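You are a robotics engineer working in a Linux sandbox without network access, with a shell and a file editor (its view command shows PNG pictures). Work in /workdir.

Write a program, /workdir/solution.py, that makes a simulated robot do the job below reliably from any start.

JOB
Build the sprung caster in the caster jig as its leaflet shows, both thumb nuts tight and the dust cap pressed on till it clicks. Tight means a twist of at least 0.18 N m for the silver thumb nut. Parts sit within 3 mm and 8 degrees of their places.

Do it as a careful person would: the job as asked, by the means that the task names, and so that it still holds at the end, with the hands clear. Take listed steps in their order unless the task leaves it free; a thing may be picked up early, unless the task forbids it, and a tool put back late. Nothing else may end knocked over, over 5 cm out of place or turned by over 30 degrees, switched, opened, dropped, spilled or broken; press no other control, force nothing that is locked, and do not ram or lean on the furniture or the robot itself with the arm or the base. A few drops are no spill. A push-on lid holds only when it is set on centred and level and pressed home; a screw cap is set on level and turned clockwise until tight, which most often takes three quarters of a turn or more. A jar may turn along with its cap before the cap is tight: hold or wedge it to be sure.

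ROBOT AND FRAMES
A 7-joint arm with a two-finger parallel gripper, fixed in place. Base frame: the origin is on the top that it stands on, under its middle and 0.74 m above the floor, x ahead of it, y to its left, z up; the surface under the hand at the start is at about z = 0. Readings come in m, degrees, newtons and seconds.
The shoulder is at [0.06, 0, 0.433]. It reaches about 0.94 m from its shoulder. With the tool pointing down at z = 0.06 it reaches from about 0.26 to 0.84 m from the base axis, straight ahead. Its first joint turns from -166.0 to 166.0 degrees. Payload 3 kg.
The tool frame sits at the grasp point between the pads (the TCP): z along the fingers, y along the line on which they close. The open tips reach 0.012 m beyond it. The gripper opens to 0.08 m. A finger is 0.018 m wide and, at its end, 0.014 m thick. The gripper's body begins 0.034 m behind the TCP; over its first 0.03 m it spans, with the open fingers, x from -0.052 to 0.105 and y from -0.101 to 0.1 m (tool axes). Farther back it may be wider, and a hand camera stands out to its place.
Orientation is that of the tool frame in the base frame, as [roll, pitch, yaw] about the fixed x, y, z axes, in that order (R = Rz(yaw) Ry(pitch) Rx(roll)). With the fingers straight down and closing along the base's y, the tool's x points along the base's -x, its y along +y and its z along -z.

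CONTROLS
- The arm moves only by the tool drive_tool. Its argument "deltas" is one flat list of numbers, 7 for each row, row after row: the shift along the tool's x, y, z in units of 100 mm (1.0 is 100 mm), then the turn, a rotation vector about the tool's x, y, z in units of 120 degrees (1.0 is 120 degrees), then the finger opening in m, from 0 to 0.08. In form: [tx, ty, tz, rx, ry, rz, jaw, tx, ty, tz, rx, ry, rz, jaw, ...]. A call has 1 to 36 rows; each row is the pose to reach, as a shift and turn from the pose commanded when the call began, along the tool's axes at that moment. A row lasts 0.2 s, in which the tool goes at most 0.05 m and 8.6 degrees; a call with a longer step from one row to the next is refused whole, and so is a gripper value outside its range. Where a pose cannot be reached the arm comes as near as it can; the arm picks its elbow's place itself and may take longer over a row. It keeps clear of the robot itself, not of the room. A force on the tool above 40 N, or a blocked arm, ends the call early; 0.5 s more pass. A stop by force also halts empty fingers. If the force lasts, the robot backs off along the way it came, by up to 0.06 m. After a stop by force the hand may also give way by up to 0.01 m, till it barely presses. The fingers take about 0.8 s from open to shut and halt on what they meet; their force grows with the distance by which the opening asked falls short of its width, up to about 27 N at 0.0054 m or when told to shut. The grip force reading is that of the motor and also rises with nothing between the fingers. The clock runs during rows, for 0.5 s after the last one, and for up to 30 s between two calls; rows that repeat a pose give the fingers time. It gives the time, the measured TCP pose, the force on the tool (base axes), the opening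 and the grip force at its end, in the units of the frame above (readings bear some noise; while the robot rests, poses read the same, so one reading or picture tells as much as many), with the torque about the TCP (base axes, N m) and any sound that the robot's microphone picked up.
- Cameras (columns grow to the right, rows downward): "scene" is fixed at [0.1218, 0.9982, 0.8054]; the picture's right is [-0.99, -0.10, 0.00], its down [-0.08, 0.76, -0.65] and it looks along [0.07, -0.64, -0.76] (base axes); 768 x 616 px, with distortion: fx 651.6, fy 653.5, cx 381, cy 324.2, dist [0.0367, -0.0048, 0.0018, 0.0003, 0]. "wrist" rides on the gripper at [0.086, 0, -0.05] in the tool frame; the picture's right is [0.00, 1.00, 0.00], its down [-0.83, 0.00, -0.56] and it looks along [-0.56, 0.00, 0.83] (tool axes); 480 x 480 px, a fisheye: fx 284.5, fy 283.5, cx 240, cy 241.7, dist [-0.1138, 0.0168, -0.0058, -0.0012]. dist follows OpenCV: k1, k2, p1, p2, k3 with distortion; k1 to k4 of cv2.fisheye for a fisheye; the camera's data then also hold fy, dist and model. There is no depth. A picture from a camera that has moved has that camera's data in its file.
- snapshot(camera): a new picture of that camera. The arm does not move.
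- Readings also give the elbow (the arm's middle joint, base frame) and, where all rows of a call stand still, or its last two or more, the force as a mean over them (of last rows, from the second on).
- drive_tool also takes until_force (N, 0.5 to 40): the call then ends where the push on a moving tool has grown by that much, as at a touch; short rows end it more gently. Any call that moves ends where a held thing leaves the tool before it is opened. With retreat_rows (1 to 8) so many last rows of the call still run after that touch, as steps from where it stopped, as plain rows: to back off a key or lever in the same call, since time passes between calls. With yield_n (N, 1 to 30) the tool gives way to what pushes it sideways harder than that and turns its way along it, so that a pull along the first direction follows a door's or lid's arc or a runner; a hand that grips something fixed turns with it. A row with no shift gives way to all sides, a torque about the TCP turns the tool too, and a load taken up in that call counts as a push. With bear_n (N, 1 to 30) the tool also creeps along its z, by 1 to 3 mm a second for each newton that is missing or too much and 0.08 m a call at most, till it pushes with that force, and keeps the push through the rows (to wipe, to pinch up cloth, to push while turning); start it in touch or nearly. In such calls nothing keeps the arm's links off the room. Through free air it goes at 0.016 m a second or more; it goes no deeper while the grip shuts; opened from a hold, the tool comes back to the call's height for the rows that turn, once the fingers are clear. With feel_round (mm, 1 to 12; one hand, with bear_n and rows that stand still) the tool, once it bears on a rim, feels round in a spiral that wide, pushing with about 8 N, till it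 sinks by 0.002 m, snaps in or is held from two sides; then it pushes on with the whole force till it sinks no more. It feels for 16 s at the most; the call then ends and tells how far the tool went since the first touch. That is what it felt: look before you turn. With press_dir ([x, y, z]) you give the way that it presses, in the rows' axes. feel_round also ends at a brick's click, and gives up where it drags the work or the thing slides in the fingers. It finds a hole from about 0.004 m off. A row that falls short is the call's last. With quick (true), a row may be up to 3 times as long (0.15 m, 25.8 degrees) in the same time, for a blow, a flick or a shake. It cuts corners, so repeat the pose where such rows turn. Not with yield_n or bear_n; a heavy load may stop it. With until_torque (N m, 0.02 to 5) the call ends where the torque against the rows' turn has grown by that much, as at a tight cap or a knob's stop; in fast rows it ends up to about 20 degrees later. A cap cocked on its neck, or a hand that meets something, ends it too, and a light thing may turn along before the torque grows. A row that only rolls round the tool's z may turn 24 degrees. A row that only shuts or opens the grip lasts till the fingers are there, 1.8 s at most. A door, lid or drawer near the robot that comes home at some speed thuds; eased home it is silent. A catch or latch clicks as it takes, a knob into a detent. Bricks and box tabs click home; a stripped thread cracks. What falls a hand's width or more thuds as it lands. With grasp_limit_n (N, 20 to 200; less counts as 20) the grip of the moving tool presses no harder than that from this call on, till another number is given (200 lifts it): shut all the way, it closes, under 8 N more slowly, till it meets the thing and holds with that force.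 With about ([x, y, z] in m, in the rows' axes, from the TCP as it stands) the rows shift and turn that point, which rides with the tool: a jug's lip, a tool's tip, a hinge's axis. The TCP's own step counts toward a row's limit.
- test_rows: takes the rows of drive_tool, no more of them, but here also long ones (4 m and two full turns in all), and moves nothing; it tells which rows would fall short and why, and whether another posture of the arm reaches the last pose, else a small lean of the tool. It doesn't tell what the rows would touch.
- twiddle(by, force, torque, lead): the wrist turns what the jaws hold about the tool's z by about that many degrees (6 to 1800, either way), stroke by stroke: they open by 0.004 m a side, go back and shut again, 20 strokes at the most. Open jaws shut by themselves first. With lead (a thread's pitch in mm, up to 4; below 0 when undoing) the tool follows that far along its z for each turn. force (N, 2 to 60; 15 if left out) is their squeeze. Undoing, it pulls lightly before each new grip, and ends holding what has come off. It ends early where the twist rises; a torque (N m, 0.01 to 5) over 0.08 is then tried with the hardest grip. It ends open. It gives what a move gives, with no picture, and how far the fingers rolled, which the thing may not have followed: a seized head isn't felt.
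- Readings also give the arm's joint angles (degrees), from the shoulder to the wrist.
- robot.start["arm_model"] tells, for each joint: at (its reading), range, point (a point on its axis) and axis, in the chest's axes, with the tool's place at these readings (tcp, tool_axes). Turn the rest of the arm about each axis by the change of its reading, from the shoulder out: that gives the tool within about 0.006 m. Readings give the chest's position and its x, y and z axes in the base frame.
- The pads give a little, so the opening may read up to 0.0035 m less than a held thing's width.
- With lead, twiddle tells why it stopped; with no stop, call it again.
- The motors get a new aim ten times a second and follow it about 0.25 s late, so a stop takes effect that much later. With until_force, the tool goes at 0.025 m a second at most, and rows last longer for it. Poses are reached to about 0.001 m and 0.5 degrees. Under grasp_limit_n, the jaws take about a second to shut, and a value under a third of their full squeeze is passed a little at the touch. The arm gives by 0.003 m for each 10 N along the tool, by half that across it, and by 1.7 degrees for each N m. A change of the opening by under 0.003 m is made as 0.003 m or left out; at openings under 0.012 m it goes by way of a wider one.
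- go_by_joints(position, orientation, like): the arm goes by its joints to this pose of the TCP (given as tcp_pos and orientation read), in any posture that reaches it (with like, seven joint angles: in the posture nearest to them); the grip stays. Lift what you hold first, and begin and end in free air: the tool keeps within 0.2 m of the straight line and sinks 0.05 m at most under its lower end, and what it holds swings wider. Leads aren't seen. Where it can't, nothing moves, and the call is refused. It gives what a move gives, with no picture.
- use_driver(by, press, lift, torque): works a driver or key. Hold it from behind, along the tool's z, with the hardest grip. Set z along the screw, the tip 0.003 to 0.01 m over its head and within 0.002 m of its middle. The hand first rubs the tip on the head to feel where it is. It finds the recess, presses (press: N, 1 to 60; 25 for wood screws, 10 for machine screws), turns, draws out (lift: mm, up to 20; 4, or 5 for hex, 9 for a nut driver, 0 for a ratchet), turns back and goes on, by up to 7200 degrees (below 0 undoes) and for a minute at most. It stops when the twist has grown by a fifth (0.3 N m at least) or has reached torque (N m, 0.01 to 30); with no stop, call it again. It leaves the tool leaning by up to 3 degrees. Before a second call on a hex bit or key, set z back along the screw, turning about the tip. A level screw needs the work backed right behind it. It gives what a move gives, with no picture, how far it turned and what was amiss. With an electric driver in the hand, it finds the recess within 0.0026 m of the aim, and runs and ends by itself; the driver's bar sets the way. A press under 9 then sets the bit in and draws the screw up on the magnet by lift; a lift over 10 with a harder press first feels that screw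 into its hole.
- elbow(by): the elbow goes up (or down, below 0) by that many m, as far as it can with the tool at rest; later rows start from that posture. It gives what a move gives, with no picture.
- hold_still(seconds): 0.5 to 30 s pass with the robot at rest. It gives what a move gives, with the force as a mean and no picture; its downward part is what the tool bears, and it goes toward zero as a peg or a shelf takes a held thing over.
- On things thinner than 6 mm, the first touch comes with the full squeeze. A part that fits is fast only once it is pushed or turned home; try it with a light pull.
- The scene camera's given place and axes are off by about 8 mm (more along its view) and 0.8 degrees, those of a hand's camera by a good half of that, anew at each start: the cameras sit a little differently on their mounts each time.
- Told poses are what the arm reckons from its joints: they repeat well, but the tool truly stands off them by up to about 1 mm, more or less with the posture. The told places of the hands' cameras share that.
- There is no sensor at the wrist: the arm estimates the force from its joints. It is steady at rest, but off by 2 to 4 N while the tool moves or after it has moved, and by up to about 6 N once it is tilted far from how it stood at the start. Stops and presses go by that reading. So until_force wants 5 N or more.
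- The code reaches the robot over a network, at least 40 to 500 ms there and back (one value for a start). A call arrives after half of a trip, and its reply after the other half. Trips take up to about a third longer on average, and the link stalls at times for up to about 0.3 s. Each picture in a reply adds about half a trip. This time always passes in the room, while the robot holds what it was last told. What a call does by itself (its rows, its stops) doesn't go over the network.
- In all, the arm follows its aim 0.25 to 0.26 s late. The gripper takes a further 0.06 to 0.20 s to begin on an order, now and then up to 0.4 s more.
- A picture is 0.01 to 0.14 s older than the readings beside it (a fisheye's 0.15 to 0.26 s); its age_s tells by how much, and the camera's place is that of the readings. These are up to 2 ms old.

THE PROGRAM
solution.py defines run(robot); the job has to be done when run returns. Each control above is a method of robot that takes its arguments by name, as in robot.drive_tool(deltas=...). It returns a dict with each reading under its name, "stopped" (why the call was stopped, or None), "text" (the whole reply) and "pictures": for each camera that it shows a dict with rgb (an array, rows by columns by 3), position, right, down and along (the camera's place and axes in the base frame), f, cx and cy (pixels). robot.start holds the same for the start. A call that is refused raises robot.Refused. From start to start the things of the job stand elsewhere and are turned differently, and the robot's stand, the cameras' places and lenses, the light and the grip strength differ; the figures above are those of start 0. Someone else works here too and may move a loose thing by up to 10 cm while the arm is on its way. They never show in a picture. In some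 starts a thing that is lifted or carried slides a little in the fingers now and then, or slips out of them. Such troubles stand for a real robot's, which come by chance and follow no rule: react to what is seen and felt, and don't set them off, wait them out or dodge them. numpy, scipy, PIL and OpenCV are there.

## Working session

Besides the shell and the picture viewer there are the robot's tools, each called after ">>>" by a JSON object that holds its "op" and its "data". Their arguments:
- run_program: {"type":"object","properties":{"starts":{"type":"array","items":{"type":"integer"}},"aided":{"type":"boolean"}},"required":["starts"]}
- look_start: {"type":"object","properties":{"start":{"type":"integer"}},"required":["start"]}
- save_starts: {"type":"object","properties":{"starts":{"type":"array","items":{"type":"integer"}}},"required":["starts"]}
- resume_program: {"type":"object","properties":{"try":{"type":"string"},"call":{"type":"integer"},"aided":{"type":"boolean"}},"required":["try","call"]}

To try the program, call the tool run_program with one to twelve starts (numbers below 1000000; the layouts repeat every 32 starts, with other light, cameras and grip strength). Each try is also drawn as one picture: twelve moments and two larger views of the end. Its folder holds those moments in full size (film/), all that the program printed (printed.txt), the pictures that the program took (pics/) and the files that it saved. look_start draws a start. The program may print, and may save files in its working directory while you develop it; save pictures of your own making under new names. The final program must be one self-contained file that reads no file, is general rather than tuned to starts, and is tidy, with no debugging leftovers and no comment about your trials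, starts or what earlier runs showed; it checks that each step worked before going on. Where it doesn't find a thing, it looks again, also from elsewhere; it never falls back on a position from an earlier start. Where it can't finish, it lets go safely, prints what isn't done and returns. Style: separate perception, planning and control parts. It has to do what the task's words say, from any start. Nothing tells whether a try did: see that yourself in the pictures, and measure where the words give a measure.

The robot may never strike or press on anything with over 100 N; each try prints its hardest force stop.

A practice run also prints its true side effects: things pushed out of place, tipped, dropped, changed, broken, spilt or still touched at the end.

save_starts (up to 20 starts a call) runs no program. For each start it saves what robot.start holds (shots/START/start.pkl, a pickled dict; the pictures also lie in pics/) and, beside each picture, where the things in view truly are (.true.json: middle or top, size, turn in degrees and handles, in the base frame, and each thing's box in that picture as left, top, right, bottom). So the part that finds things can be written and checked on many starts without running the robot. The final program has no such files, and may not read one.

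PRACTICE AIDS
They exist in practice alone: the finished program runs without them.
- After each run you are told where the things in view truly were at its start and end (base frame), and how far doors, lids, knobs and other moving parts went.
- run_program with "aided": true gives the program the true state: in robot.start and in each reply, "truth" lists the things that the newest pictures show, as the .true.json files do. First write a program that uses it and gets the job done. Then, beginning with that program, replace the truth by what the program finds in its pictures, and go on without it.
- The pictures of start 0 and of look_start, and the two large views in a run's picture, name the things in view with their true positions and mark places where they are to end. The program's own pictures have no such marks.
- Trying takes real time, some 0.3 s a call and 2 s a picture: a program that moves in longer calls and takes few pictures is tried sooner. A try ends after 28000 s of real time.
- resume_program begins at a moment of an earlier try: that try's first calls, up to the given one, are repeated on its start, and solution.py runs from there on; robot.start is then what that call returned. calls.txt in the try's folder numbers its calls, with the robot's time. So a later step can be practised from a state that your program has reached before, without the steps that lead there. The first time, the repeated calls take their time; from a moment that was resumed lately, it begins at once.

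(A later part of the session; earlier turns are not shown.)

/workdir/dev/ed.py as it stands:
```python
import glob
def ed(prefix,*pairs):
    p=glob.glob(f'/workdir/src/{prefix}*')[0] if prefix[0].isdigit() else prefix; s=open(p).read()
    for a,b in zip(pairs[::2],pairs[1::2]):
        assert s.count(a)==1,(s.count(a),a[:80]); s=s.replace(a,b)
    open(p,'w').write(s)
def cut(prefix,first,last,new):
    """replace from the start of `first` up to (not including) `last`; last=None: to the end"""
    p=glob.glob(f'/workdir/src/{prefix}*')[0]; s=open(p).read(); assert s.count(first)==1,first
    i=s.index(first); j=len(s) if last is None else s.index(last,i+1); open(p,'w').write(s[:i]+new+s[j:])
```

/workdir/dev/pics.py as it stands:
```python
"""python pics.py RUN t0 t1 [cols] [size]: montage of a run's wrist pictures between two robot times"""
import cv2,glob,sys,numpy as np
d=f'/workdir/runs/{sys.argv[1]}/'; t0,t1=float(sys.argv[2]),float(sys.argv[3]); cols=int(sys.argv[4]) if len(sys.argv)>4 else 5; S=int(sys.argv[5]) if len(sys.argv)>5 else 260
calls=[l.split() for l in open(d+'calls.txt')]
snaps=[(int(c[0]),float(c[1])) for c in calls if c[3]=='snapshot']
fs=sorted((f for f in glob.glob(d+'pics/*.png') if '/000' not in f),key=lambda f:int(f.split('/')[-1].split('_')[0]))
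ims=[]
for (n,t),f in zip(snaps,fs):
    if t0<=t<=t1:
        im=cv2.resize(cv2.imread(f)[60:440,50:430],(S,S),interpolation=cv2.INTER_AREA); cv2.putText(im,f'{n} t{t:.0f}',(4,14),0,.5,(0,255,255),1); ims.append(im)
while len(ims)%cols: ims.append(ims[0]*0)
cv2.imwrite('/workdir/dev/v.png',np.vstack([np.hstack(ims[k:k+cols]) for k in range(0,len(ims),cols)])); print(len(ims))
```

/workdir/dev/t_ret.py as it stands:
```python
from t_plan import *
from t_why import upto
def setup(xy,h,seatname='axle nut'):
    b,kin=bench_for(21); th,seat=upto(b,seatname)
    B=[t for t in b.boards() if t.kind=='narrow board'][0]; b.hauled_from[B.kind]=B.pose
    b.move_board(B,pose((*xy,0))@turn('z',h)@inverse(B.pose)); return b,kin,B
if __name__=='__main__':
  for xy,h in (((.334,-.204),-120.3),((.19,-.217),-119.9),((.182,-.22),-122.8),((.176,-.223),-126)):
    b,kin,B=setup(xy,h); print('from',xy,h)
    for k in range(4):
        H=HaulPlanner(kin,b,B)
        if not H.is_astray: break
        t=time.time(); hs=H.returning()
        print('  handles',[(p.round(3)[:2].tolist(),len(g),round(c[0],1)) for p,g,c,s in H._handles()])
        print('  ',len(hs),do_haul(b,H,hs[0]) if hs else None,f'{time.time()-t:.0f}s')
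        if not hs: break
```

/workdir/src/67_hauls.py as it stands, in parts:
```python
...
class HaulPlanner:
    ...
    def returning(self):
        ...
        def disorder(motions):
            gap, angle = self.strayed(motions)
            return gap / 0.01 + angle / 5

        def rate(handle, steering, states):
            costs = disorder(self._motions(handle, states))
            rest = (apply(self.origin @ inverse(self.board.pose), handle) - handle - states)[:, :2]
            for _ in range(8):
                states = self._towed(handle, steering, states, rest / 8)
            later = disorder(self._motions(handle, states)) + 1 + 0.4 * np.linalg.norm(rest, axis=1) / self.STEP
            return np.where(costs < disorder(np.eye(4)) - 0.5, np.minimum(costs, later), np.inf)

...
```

View /workdir/dev/v.png

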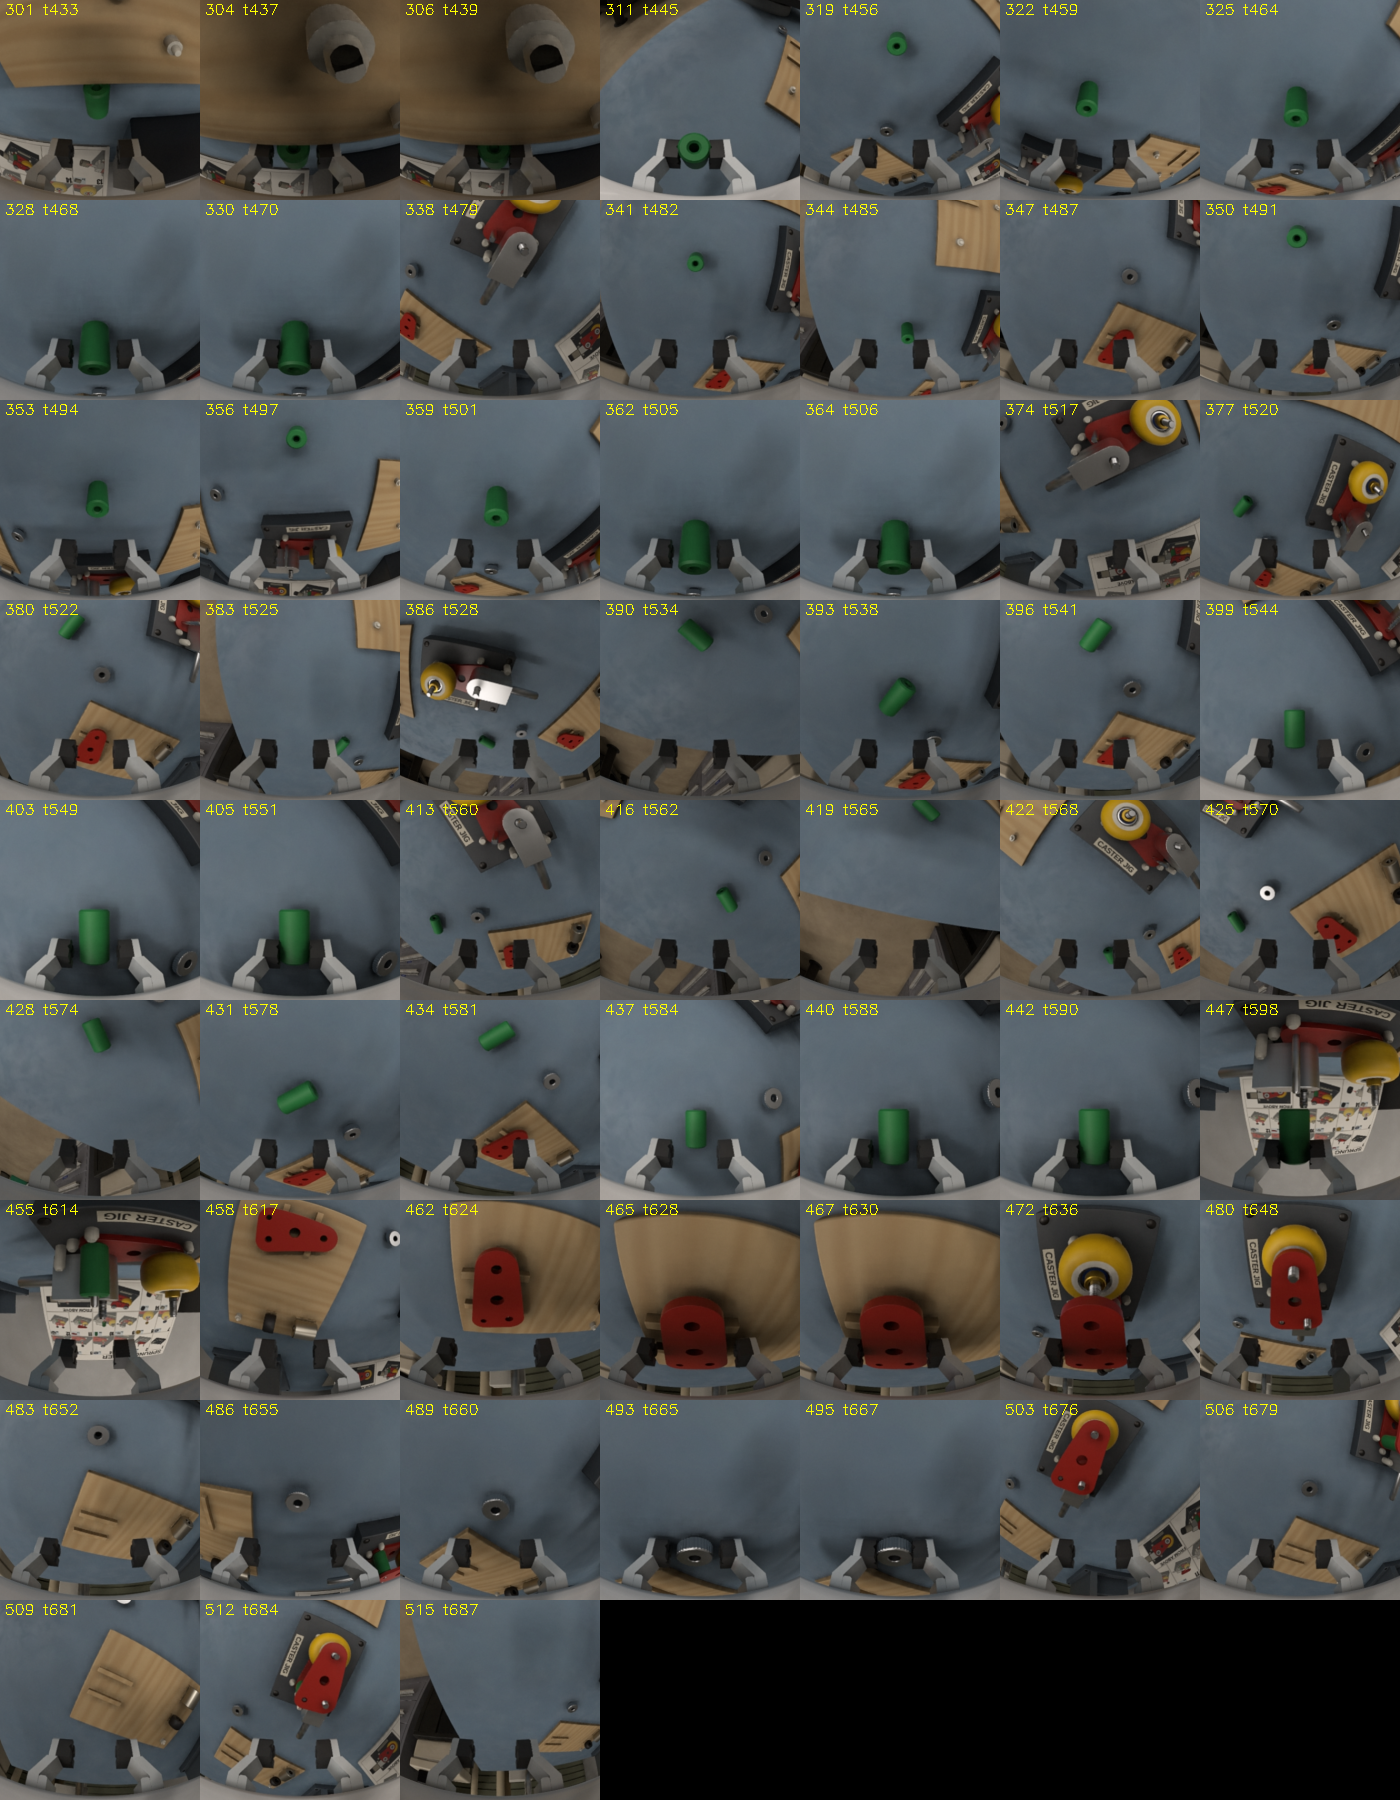

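```bash
cd /workdir/dev; cat > e.py <<'E'
from ed import *
ed('67','''            return gap / 0.01 + angle / 5
''','''            return gap / 0.01 + angle / 8 + np.maximum(angle - 15, 0) / 2
''','''+ 1 + 0.4 * np.linalg.norm(rest, axis=1)''','''+ 2.5 + 0.5 * np.linalg.norm(rest, axis=1)''')
E
python e.py; python t_ret.py | grep -v handles; for s in 21 11 17 22 23 24 26 27; do echo "== $s"; python t_21.py $s | grep -i "haul\|none"; done; awk '$2>1040' ../runs/047_start321/calls.txt | awk '{printf "%s:%s:%s ", $1,$2,substr($4,1,2)}';  python pics.py 047_start321 1090 1300 7 200
```

```text
from (0.334, -0.204) -120.3
   1000 haul(w12 [-68.  22.] n5 off121/25) 3s
   905 haul(w12 [-141.  -43.] n11 off34/7) 2s
   53 haul(w8 [-21.   0.] n2 off14/7) 1s
from (0.19, -0.217) -119.9
   527 haul(w12 [-90. -34.] n8 off41/15) 1s
   44 haul(w8 [30.  0.] n2 off27/15) 2s
from (0.182, -0.22) -122.8
   607 haul(w12 [-83. -27.] n8 off43/14) 1s
   46 haul(w8 [38. 22.] n3 off5/14) 2s
from (0.176, -0.223) -126
   588 haul(w12 [-73. -26.] n6 off47/14) 1s
   70 haul(w8 [38. 22.] n3 off7/14) 1s
== 21
plain leg haul(w12 [-97. -89.] n9 off122/14)
 after plain leg 122mm 14deg back haul(w12 [102.  86.] n9 off5/1) 2s
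== 11
plain leg haul(w12 [44. 56.] n6 off45/15)
 after plain leg 45mm 15deg back haul(w8 [-35. -20.] n3 off9/15) 3s
 after plain leg 9mm 15deg back haul(w12 [-14. -21.] n2 off11/10) 2s
== 17
plain leg haul(w12 [84. 77.] n8 off82/22)
 after plain leg 82mm 22deg back haul(w12 [-68. -53.] n6 off17/7) 3s
== 22
dust cap haul(w8 [-59.   6.] n4 off59/0)
 after dust cap 59mm 0deg back haul(w8 [60.  0.] n4 off6/0) 1s
== 23
plain leg haul(w12 [103. -49.] n8 off97/18)
 after plain leg 97mm 18deg back haul(w12 [-99.  52.] n8 off3/2) 3s
== 24
plain leg haul(w12 [131.  48.] n10 off84/31)
 after plain leg 84mm 31deg back haul(w12 [-125.  -39.] n9 off10/0) 1s
== 26
dust cap haul(w8 [-46.  38.] n4 off59/0)
 after dust cap 59mm 0deg back haul(w8 [ 46. -38.] n4 off0/0) 1s
== 27
plain leg haul(w12 [103.  91.] n10 off86/30)
 after plain leg 86mm 30deg back haul(w12 [-104.  -93.] n11 off4/1) 3s
475:1055.3:dr 476:1056.5:dr 477:1056.7:te 478:1058.4:dr 479:1058.6:sn 480:1059.9:dr 481:1062.4:dr 482:1063.9:dr 483:1074.1:dr 484:1075.8:dr 485:1077.6:dr 486:1077.8:te 487:1079.5:dr 488:1079.6:sn 489:1081.4:dr 490:1083.8:dr 491:1087.0:dr 492:1093.3:dr 493:1095.2:dr 494:1095.6:te 495:1099.2:dr 496:1099.4:sn 497:1101.3:dr 498:1104.0:dr 499:1105.4:dr 500:1106.7:dr 501:1107.9:dr 502:1108.2:te 503:1110.7:dr 504:1110.8:sn 505:1111.9:te 506:1114.8:dr 507:1114.9:sn 508:1115.3:te 509:1118.6:dr 510:1118.7:sn 511:1122.6:go 512:1122.9:te 513:1126.1:dr 514:1126.3:sn 515:1127.8:dr 516:1130.3:dr 517:1130.5:sn 518:1132.5:dr 519:1132.7:sn 520:1134.2:dr 521:1135.4:dr 522:1135.7:te 523:1139.3:dr 524:1139.5:sn 525:1140.8:dr 526:1143.3:dr 527:1147.7:dr 528:1152.0:dr 529:1153.5:dr 530:1154.7:dr 531:1156.0:dr 532:1156.3:te 533:1157.9:dr 534:1158.1:sn 535:1159.4:te 536:1160.9:dr 537:1161.1:sn 538:1162.1:te 539:1164.5:dr 540:1164.6:sn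 541:1165.2:te 542:1168.6:dr 543:1168.8:sn 544:1170.8:te 545:1173.2:dr 546:1173.4:sn 547:1174.0:te 548:1178.1:dr 549:1178.2:sn 550:1178.7:te 551:1181.4:dr 552:1181.5:sn 553:1182.0:te 554:1187.6:dr 555:1187.8:sn 556:1189.9:go 557:1190.2:te 558:1196.7:dr 559:1196.8:sn 560:1198.8:go 561:1199.1:te 562:1202.9:dr 563:1203.0:sn 564:1206.5:te 565:1213.0:dr 566:1213.2:sn 567:1213.9:te 568:1217.1:dr 569:1217.3:sn 570:1218.6:te 571:1220.3:dr 572:1220.5:sn 573:1222.2:go 574:1222.4:te 575:1224.5:dr 576:1224.7:sn 577:1225.1:te 578:1228.3:dr 579:1228.5:sn 580:1229.2:te 581:1233.4:dr 582:1233.6:sn 583:1237.1:te 584:1239.8:dr 585:1239.9:sn 586:1243.0:go 587:1243.2:te 588:1248.5:dr 589:1248.7:sn 590:1250.3:te 591:1252.0:dr 592:1252.1:sn 593:1253.2:te 594:1258.7:dr 595:1258.8:sn 596:1260.5:dr 597:1263.0:dr 598:1263.1:sn 599:1265.2:dr 600:1265.3:sn 601:1266.8:dr 602:1268.0:dr 603:1268.2:te 604:1270.3:dr 605:1272.8:dr 606:1272.9:sn 607:1274.3:dr 608:1276.8:dr 609:1279.2:dr 610:1281.6:dr 611:1283.0:dr 612:1284.3:dr 613:1285.5:dr 614:1287.8:go 615:1288.0:te 616:1290.8:dr 617:1291.0:sn 618:1293.5:dr 35
```

View /workdir/dev/v.png

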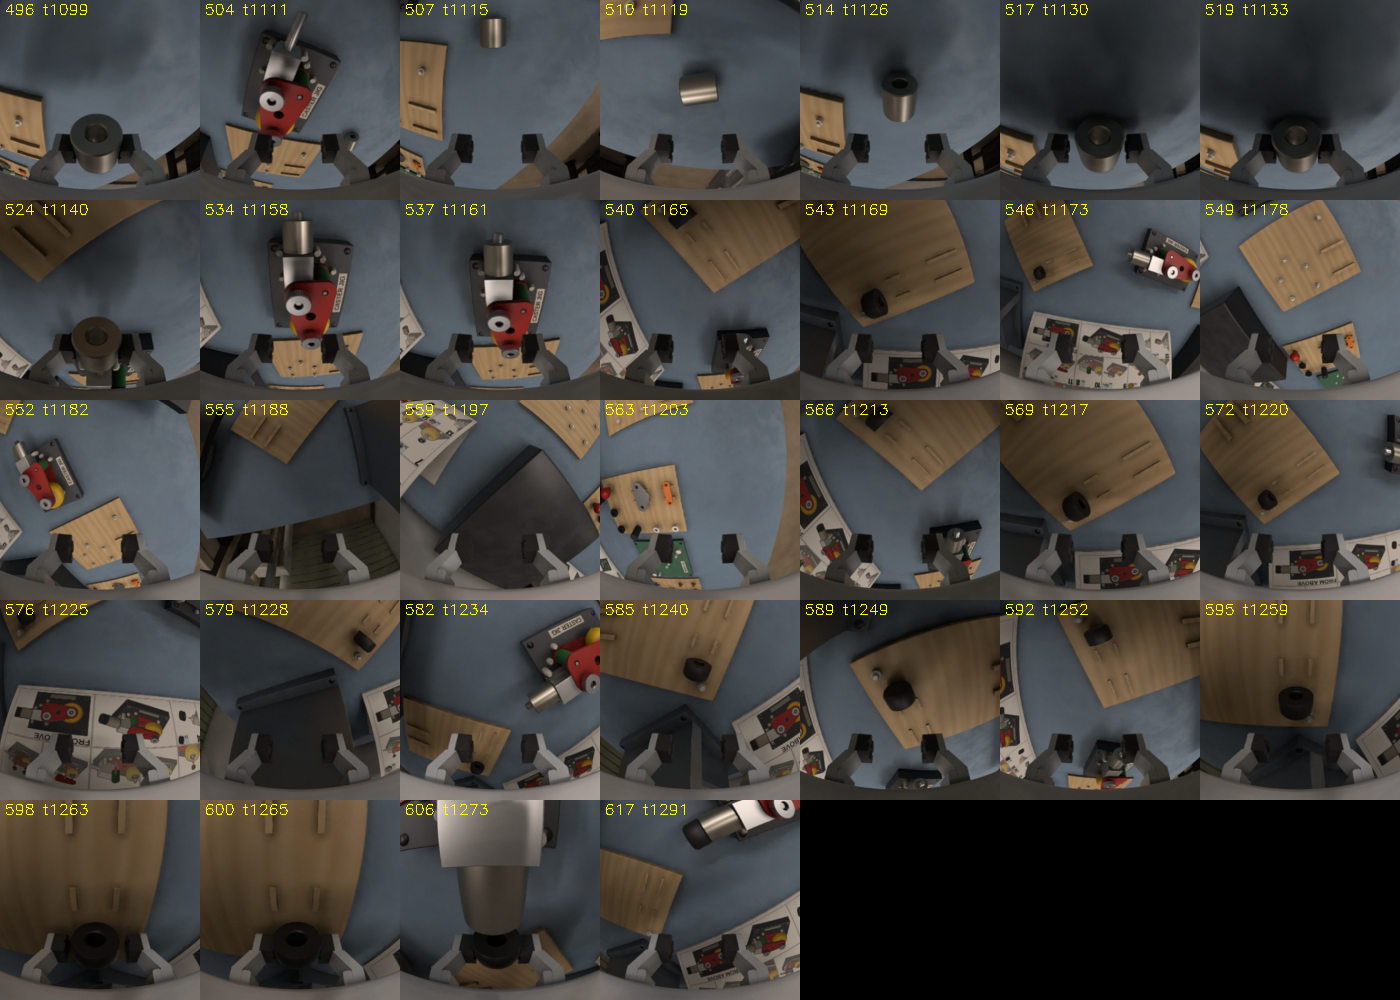

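```bash
cd /workdir; ls pics dev/*.png | head -80; cat src/45_seats.py
```

```text
dev/m0.png
dev/m1.png
dev/m2.png
dev/m3.png
dev/v.png
dev/v2.png

pics:


# =============================================================================
# The leaflet: which part goes where, in which order
# =============================================================================

class Seat:
    """A part's place on the thing that takes it.

    The part comes in against the direction "way" (in the host's axes), first meets its stud "lead" mm
    before it is home, and may be let go up to "drop" mm short, to slide down by itself. A push of
    "force" newtons brings it to "bottom" mm from home, while the host may give by "play" mm.
    A ring that may stick is pressed down afterwards, till the fingertips are "top" mm above its place.
    """

    def __init__(self, name, kind, host, place, lead, drop=0.0, way=UP, bottom=0.0, play=2.0, force=8.0, top=0.0):
        self.name, self.kind, self.host, self.way = name, kind, host, np.array(way, float)
        self.place = pose(np.array(place) * MM) @ (np.eye(4) if self.way[2] else ALONG_X)
        self.lead, self.drop, self.bottom, self.play, self.top = np.array([lead, drop, bottom, play, top]) * MM
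        self.force = force


SEATS = [
    Seat("studded leg", "studded leg", "jig", (-31.1, -1.4, JIG_TOP), 9),
    Seat("lower spacer", "spacer", "studded leg", (*AXLE, 10), 57, 40),
    Seat("lower bearing", "bearing", "studded leg", (*AXLE, 17.5), 49, 35),
    Seat("crush tube", "tube", "studded leg", (*AXLE, 26), 42, 25),
    Seat("wheel", "wheel", "studded leg", (*AXLE, 26), 52),
    Seat("upper bearing", "bearing", "studded leg", (*AXLE, 34.5), 32, 10, top=6.5),
    Seat("upper spacer", "spacer", "studded leg", (*AXLE, 42), 25, 12, top=4),
    Seat("crown", "crown", "studded leg", (*PIVOT, 6), 57),
    Seat("bumper", "bumper", "studded leg", (*PIN, 25.5), 46.5, 15),
    Seat("plain leg", "plain leg", "studded leg", (*AXLE, 46), 17),
    Seat("axle nut", "nut", "studded leg", (*AXLE, 60), 11, bottom=7),
    Seat("pivot nut", "nut", "studded leg", (*PIVOT, 60), 11, bottom=7),
    Seat("barrel", "barrel", "crown", (61, 0, STEM_HEIGHT), 46, way=(1, 0, 0), play=10, force=14),
    Seat("dust cap", "cap", "crown", (88, 0, STEM_HEIGHT), 10, way=(1, 0, 0), bottom=3, play=3),
]
```

```bash
cd /workdir; ls runs | head -40; grep -il "leaflet" runs/00*/solution.py | head; for r in runs/00[1-9]*; do echo $r $(ls $r/pics | grep -c png) $(ls $r | tr '\n' ' ' | cut -c1-150); done
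```

```text
003_start3
004_start3
005_start3
006_start3
007_start3
008_start3
009_start3
010_start10
011_start10
012_start10
013_start10
014_start10
015_start10
016_start10
017_start10
018_start10
019_start10
020_start10
021_start10
022_start10
023_start10
024_start100
024_start101
025_start100
025_start101
026_start103
026_start109
026_start110
026_start114
026_start117
026_start118
026_start120
026_start122
026_start125
026_start126
026_start97
026_start99
027_start109
028_start109
029_start109
runs/003_start3/solution.py
runs/003_start3 8 calls.txt film film.png leaf0.pkl leaf1.pkl leaf2.pkl leaf3.pkl leaf4.pkl leaf5.pkl pics printed.txt solution.py
runs/004_start3 17 calls.txt film film.png leaf0.pkl leaf1.pkl leaf10.pkl leaf11.pkl leaf12.pkl leaf13.pkl leaf14.pkl leaf2.pkl leaf3.pkl leaf4.pkl leaf5.pkl leaf6.pkl l
runs/005_start3 45 barrel0.pkl barrel1.pkl barrel2.pkl calls.txt crown0.pkl crown1.pkl crown2.pkl film film.png fing0.pkl fing1.pkl fing2.pkl fing3.pkl fing4.pkl jig0.pk
runs/006_start3 2 calls.txt film film.png pics printed.txt solution.py
runs/007_start3 2 calls.txt film film.png pics printed.txt solution.py
runs/008_start3 19 bump0.pkl bump1.pkl calls.txt cap0.pkl cap1.pkl cap2.pkl film film.png nut3.pkl nut4.pkl nutb0.pkl pics printed.txt ring0.pkl ring1.pkl ring2.pkl solu
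runs/009_start3 23 bump0.pkl bump1.pkl calls.txt cap0.pkl cap1.pkl cap2.pkl film film.png hand0.pkl hand1.pkl hand2.pkl hand3.pkl nut3.pkl nut4.pkl nutb0.pkl pics printe
```

```bash
cd /workdir; python - <<'E'
import cv2,glob,numpy as np
fs=sorted(glob.glob('runs/004_start3/pics/*wrist.png'))[1:]
print(len(fs))
ims=[cv2.resize(cv2.imread(f),(340,340),interpolation=cv2.INTER_AREA) for f in fs[:16]]
while len(ims)%4: ims.append(ims[0]*0)
cv2.imwrite('dev/v.png',np.vstack([np.hstack(ims[k:k+4]) for k in range(0,len(ims),4)]))
E
```

```text
15
```

View /workdir/dev/v.png

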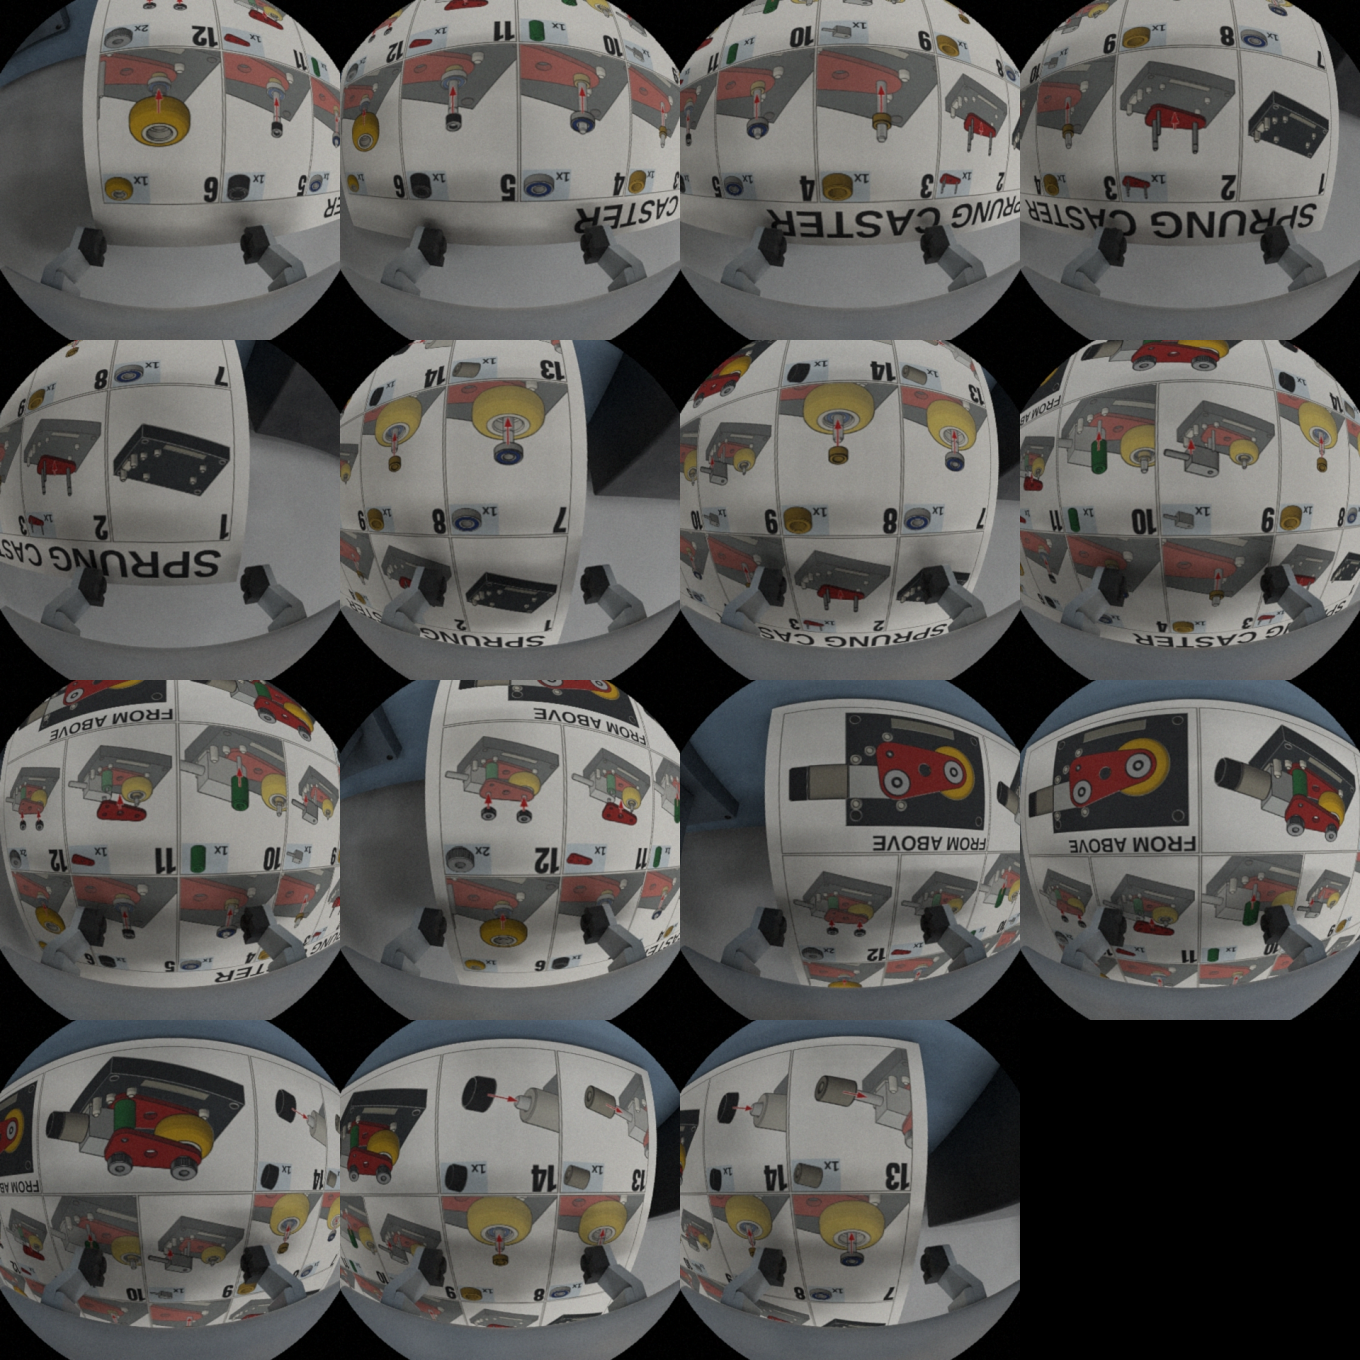

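```bash
cd /workdir/runs; grep -H "bearing.*TRUE.*tilt \(1[0-9][0-9]\|[5-9][0-9]\)" */log.txt | grep -v take_stock | cut -c1-200 | head -20; echo; grep -H "bearing has slipped" */printed.txt
```

```text
039_start163/printed.txt:upper bearing: the bearing has slipped out of the fingers
047_start343/printed.txt:upper bearing: the bearing has slipped out of the fingers
```

```bash
cd /workdir/dev; python pics.py 047_start343 290 420 7 200; grep -n "bearing" ../runs/039_start163/log.txt | cut -c1-170 | tail -22
```

```text
28
42:[103 t154] track bearing v100,103 True d[ 0.  -0.  -0.2] r[-0.  -0.   0.3] s0.53 
43:[106 t158] track bearing v100,103,106 True d[ 0.1 -0.1 -0.1] r[ 0.1 -0.1 -0.3] s0.68 
45:[108 t160] grasp bearing True style ('across', -10, 8) w20.6 twist -8 lean 10 (25s)
48:[117 t176] push lower bearing True gap 9.5 short 9 twist -15 F[-1.6 -0.5  1.8] (24s)
50:[121 t180] gap_in_seat lower bearing v121 gap -0.1 d[-0.1 -0.3 -0.1] r[-0.  -0.  -0.1] s0.75 
77:[173 t315] ===== upper bearing real 1760 cpu 222
79:[176 t356] track bearing v176 True d[ 0.3  0.  -0. ] r[ 0.1  0.  -0.1] s0.89 
80:[176 t356] inspect bearing v176 d[ 0.3 -0.6 -0. ] r[ 0.1  0.  -0.1] at [782.3 262.5  21.5] tilt 0 steady True s0.87 (16s)
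81:[179 t361] track bearing v176,179 True d[-0.4 -0.2 -0.5] r[ 0.1  0.1 -0.3] s0.48 
82:[182 t365] track bearing v176,179,182 True d[-0.   0.   0.1] r[0.2 0.  0.3] s0.64 
84:[184 t367] grasp bearing True style ('across', -10, 11.5) w20.4 twist -51 lean 10 (12s)
87:[188 t372] _check_hold !! the bearing has slipped out of the fingers
88:[200 t381] sightings bearing [(0.86, [748.0, 280.0, 14.0])] 
89:[206 t389] inspect bearing v203,206 d[0.4 0.1 0. ] r[-0.   0.  -0.7] at [748.  280.6  13.5] tilt 0 steady True s0.87 
90:[206 t389] search bearing (20s)
92:[209 t392] track bearing v209 True d[-0.   0.1 -0. ] r[ 0.  0. -0.] s0.93 
93:[209 t392] inspect bearing v209 d[ 0.3 -0.3 -0. ] r[ 0.  0. -0.] at [748.2 280.3  13.5] tilt 0 steady True s0.91 
94:[212 t398] track bearing v209,212 True d[-0.3  0.2 -0.5] r[-0.   0.   0.7] s0.66 
95:[215 t402] track bearing v209,212,215 True d[-0.3  0.   0.4] r[0.1 0.2 0.8] s0.58 
97:[217 t404] grasp bearing True style ('across', 0, 10) w20.6 twist -35 lean 0 (10s)
100:[226 t418] push upper bearing True gap 9.3 short 10 twist 28 F[-3.2  0.   1.4] 
102:[230 t422] gap_in_seat upper bearing v230 gap -0.0 d[ 0.2 -0.2 -0. ] r[-0.   0.  -0.1] s0.77 
```

View /workdir/dev/v.png

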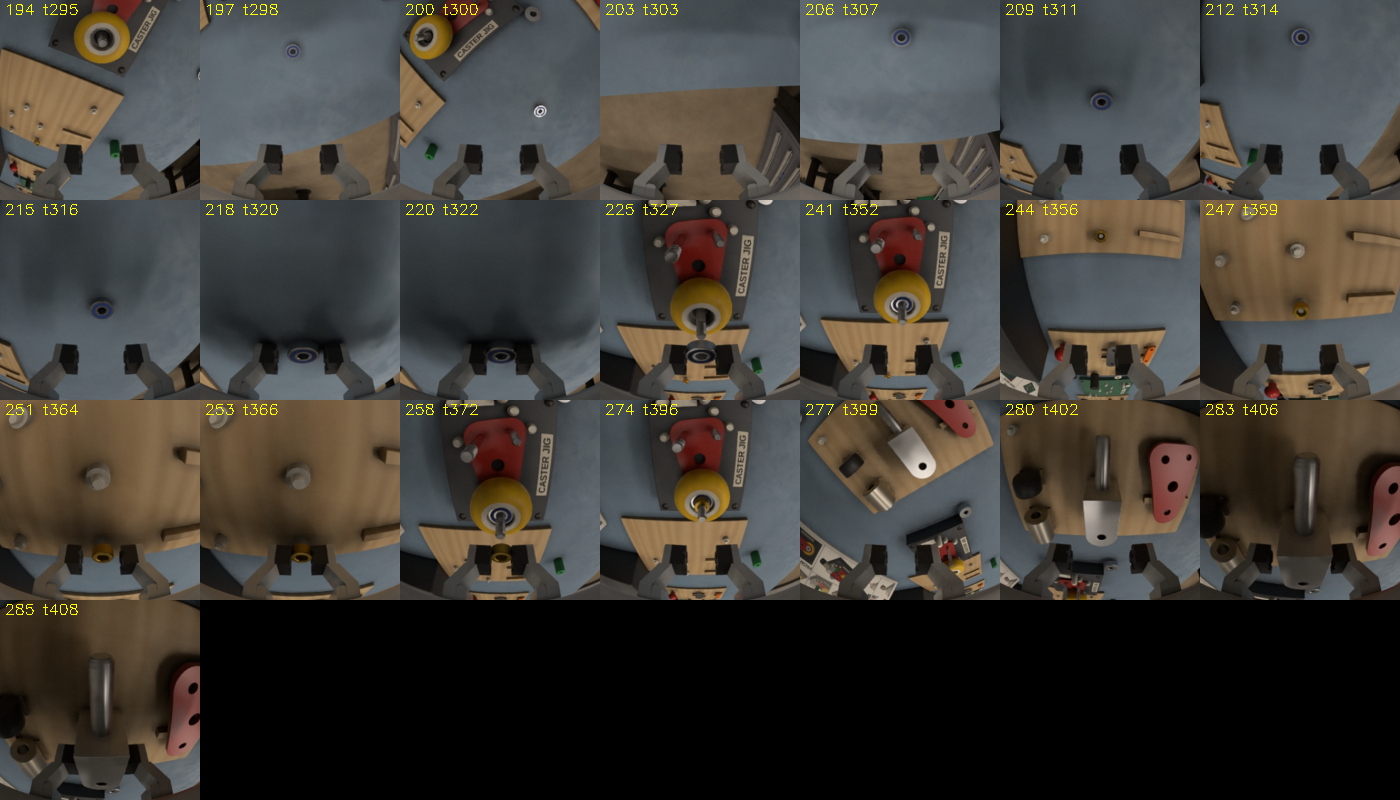

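```bash
cd /workdir/runs; for f in 04[1-6]*/log.txt 039*/log.txt 040*/log.txt; do grep -q "slipped" $f && { echo "== $f"; grep -B3 "_check_hold !!" $f | grep -v "^--" | grep -v "track \|_descend\|track_in_hand" | cut -c1-130; }; done | head -120
```

```text
== 041_start201/log.txt
[60 t116] grasp studded leg True style (((31.0, 9.0, 42), 196.2), 0, 0) w72.2 twist 1 lean 0 (13s)
[62 t119] drive stopped in row 3: the held thing left the tool; the commanded pose is  F[-1.1 -0.6 -0.4] w49.5 {}  [] 
[62 t119] _check_hold !! the studded leg has slipped out of the fingers
[117 t199] _look_at_load v117 d[0.  0.6 0.4] r[ 0.  -0.1 -0. ] s0.81 
[117 t199] track_assembly v117 d[ 0.4 -0.  -0. ] r[-0.   0.   0.2] T 
[120 t207] drive stopped in row 10: the force on the tool changed by as much as was ask F[-1.1  1.8  1.3] w7.4 {'until_force': 8.0
[120 t207] _check_hold !! the spacer has slipped out of the fingers
== 043_start228/log.txt
[439 t936] drive stopped in row 17: the held thing left the tool; the commanded pose is F[ 0.9 -0.7  0.3] w0.0 {}  [] 
[439 t936] travel !! the arm stopped on its way: stopped in row 17: the held thing left the tool; the commanded pose is now the me
[439 t936] park !! the arm stopped on its way: stopped in row 17: the held thing left the tool; the commanded pose is now the meas
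[442 t940] _check_hold !! the nut has slipped out of the fingers
== 043_start254/log.txt
[161 t280] grasp wheel True style ('across', 0, 5) w57.3 twist 22 lean 0 (15s)
[165 t286] drive stopped in row 6: the held thing left the tool; the commanded pose is  F[-0.6 -0.4  0.7] w0.0 {}  [] 
[165 t286] travel !! the arm stopped on its way: stopped in row 6: the held thing left the tool; the commanded pose is now the mea
[168 t291] _check_hold !! the wheel has slipped out of the fingers
== 045_start256/log.txt
[323 t490] grasp plain leg True style (((33, 3.168, 3), 275.5), -10, 6) w48.4 twist 119 lean 10 (20s)
[325 t492] drive stopped in row 1: the held thing left the tool; the commanded pose is  F[-2.3  1.1  0. ] w0.0 {}  [] 
[330 t499] _check_hold !! the plain leg has slipped out of the fingers
[474 t699] grasp cap True style ('across', 100, 3) w30.8 twist 104 lean 11 (14s)
[478 t705] drive stopped in row 9: the held thing left the tool; the commanded pose is  F[-1.4 -0.3  1.8] w0.0 {} thud [] 
[478 t705] travel !! the arm stopped on its way: stopped in row 9: the held thing left the tool; the commanded pose is now the mea
[481 t709] _check_hold !! the cap has slipped out of the fingers
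== 045_start261/log.txt
[108 t174] grasp spacer True style ('across', 0, 8) w14.0 twist 27 lean 0 (15s)
[112 t178] drive stopped in row 6: the held thing left the tool; the commanded pose is  F[1.4 0.3 0.9] w0.0 {}  [] 
[112 t178] travel !! the arm stopped on its way: stopped in row 6: the held thing left the tool; the commanded pose is now the mea
[115 t182] _check_hold !! the spacer has slipped out of the fingers
== 046_start313/log.txt
[273 t510] grasp bumper True style ('across', 0, 2) w21.2 twist -50 lean 0 (18s)
[277 t516] drive stopped in row 5: the held thing left the tool; the commanded pose is  F[1.3 0.2 0.3] w0.0 {}  [] 
[277 t516] travel !! the arm stopped on its way: stopped in row 5: the held thing left the tool; the commanded pose is now the mea
[280 t522] _check_hold !! the bumper has slipped out of the fingers
== 046_start318/log.txt
[499 t974] grasp barrel True style ('across', 80, 6) w31.2 twist 43 lean 10 (14s)
[501 t977] drive stopped in row 1: the held thing left the tool; the commanded pose is  F[1.8 1.8 2. ] w0.0 {}  [] 
[504 t982] _check_hold !! the barrel has slipped out of the fingers
== 046_start319/log.txt
[165 t244] grasp wheel True style ('across', 0, 5) w57.4 twist 66 lean 1 (25s)
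[167 t247] drive stopped in row 3: the held thing left the tool; the commanded pose is  F[ 0.2  0.  -2.4] w30.4 {}  [] 
[170 t251] _check_hold !! the wheel has slipped out of the fingers
== 039_start163/log.txt
[184 t367] grasp bearing True style ('across', -10, 11.5) w20.4 twist -51 lean 10 (12s)
[188 t372] drive stopped in row 4: the held thing left the tool; the commanded pose is  F[ 0.1 -1.5  0.5] w0.0 {}  [] 
[188 t372] travel !! the arm stopped on its way: stopped in row 4: the held thing left the tool; the commanded pose is now the mea
[188 t372] _check_hold !! the bearing has slipped out of the fingers
== 040_start196/log.txt
[453 t664] grasp nut True style ('across', 0, 5) w24.9 twist 21 lean 0 (13s)
[455 t667] drive stopped in row 3: the held thing left the tool; the commanded pose is  F[-1.3 -0.8 -1.8] w0.0 {}  [] 
[455 t667] _check_hold !! the nut has slipped out of the fingers
[545 t784] grasp nut True style ('corner', 1, -140) w24.4 twist 15 lean 39 (11s)
[547 t787] drive stopped in row 3: the held thing left the tool; the commanded pose is  F[-0.1 -1.3 -3. ] w0.0 {}  [] 
[547 t787] _check_hold !! the nut has slipped out of the fingers
[577 t821] drive stopped in row 15: the held thing left the tool; the commanded pose is F[-0.1 -0.5  0.2] w0.0 {}  [] 
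[577 t821] travel !! the arm stopped on its way: stopped in row 15: the held thing left the tool; the commanded pose is now the me
[577 t821] park !! the arm stopped on its way: stopped in row 15: the held thing left the tool; the commanded pose is now the meas
[577 t821] _check_hold !! the nut has slipped out of the fingers
```

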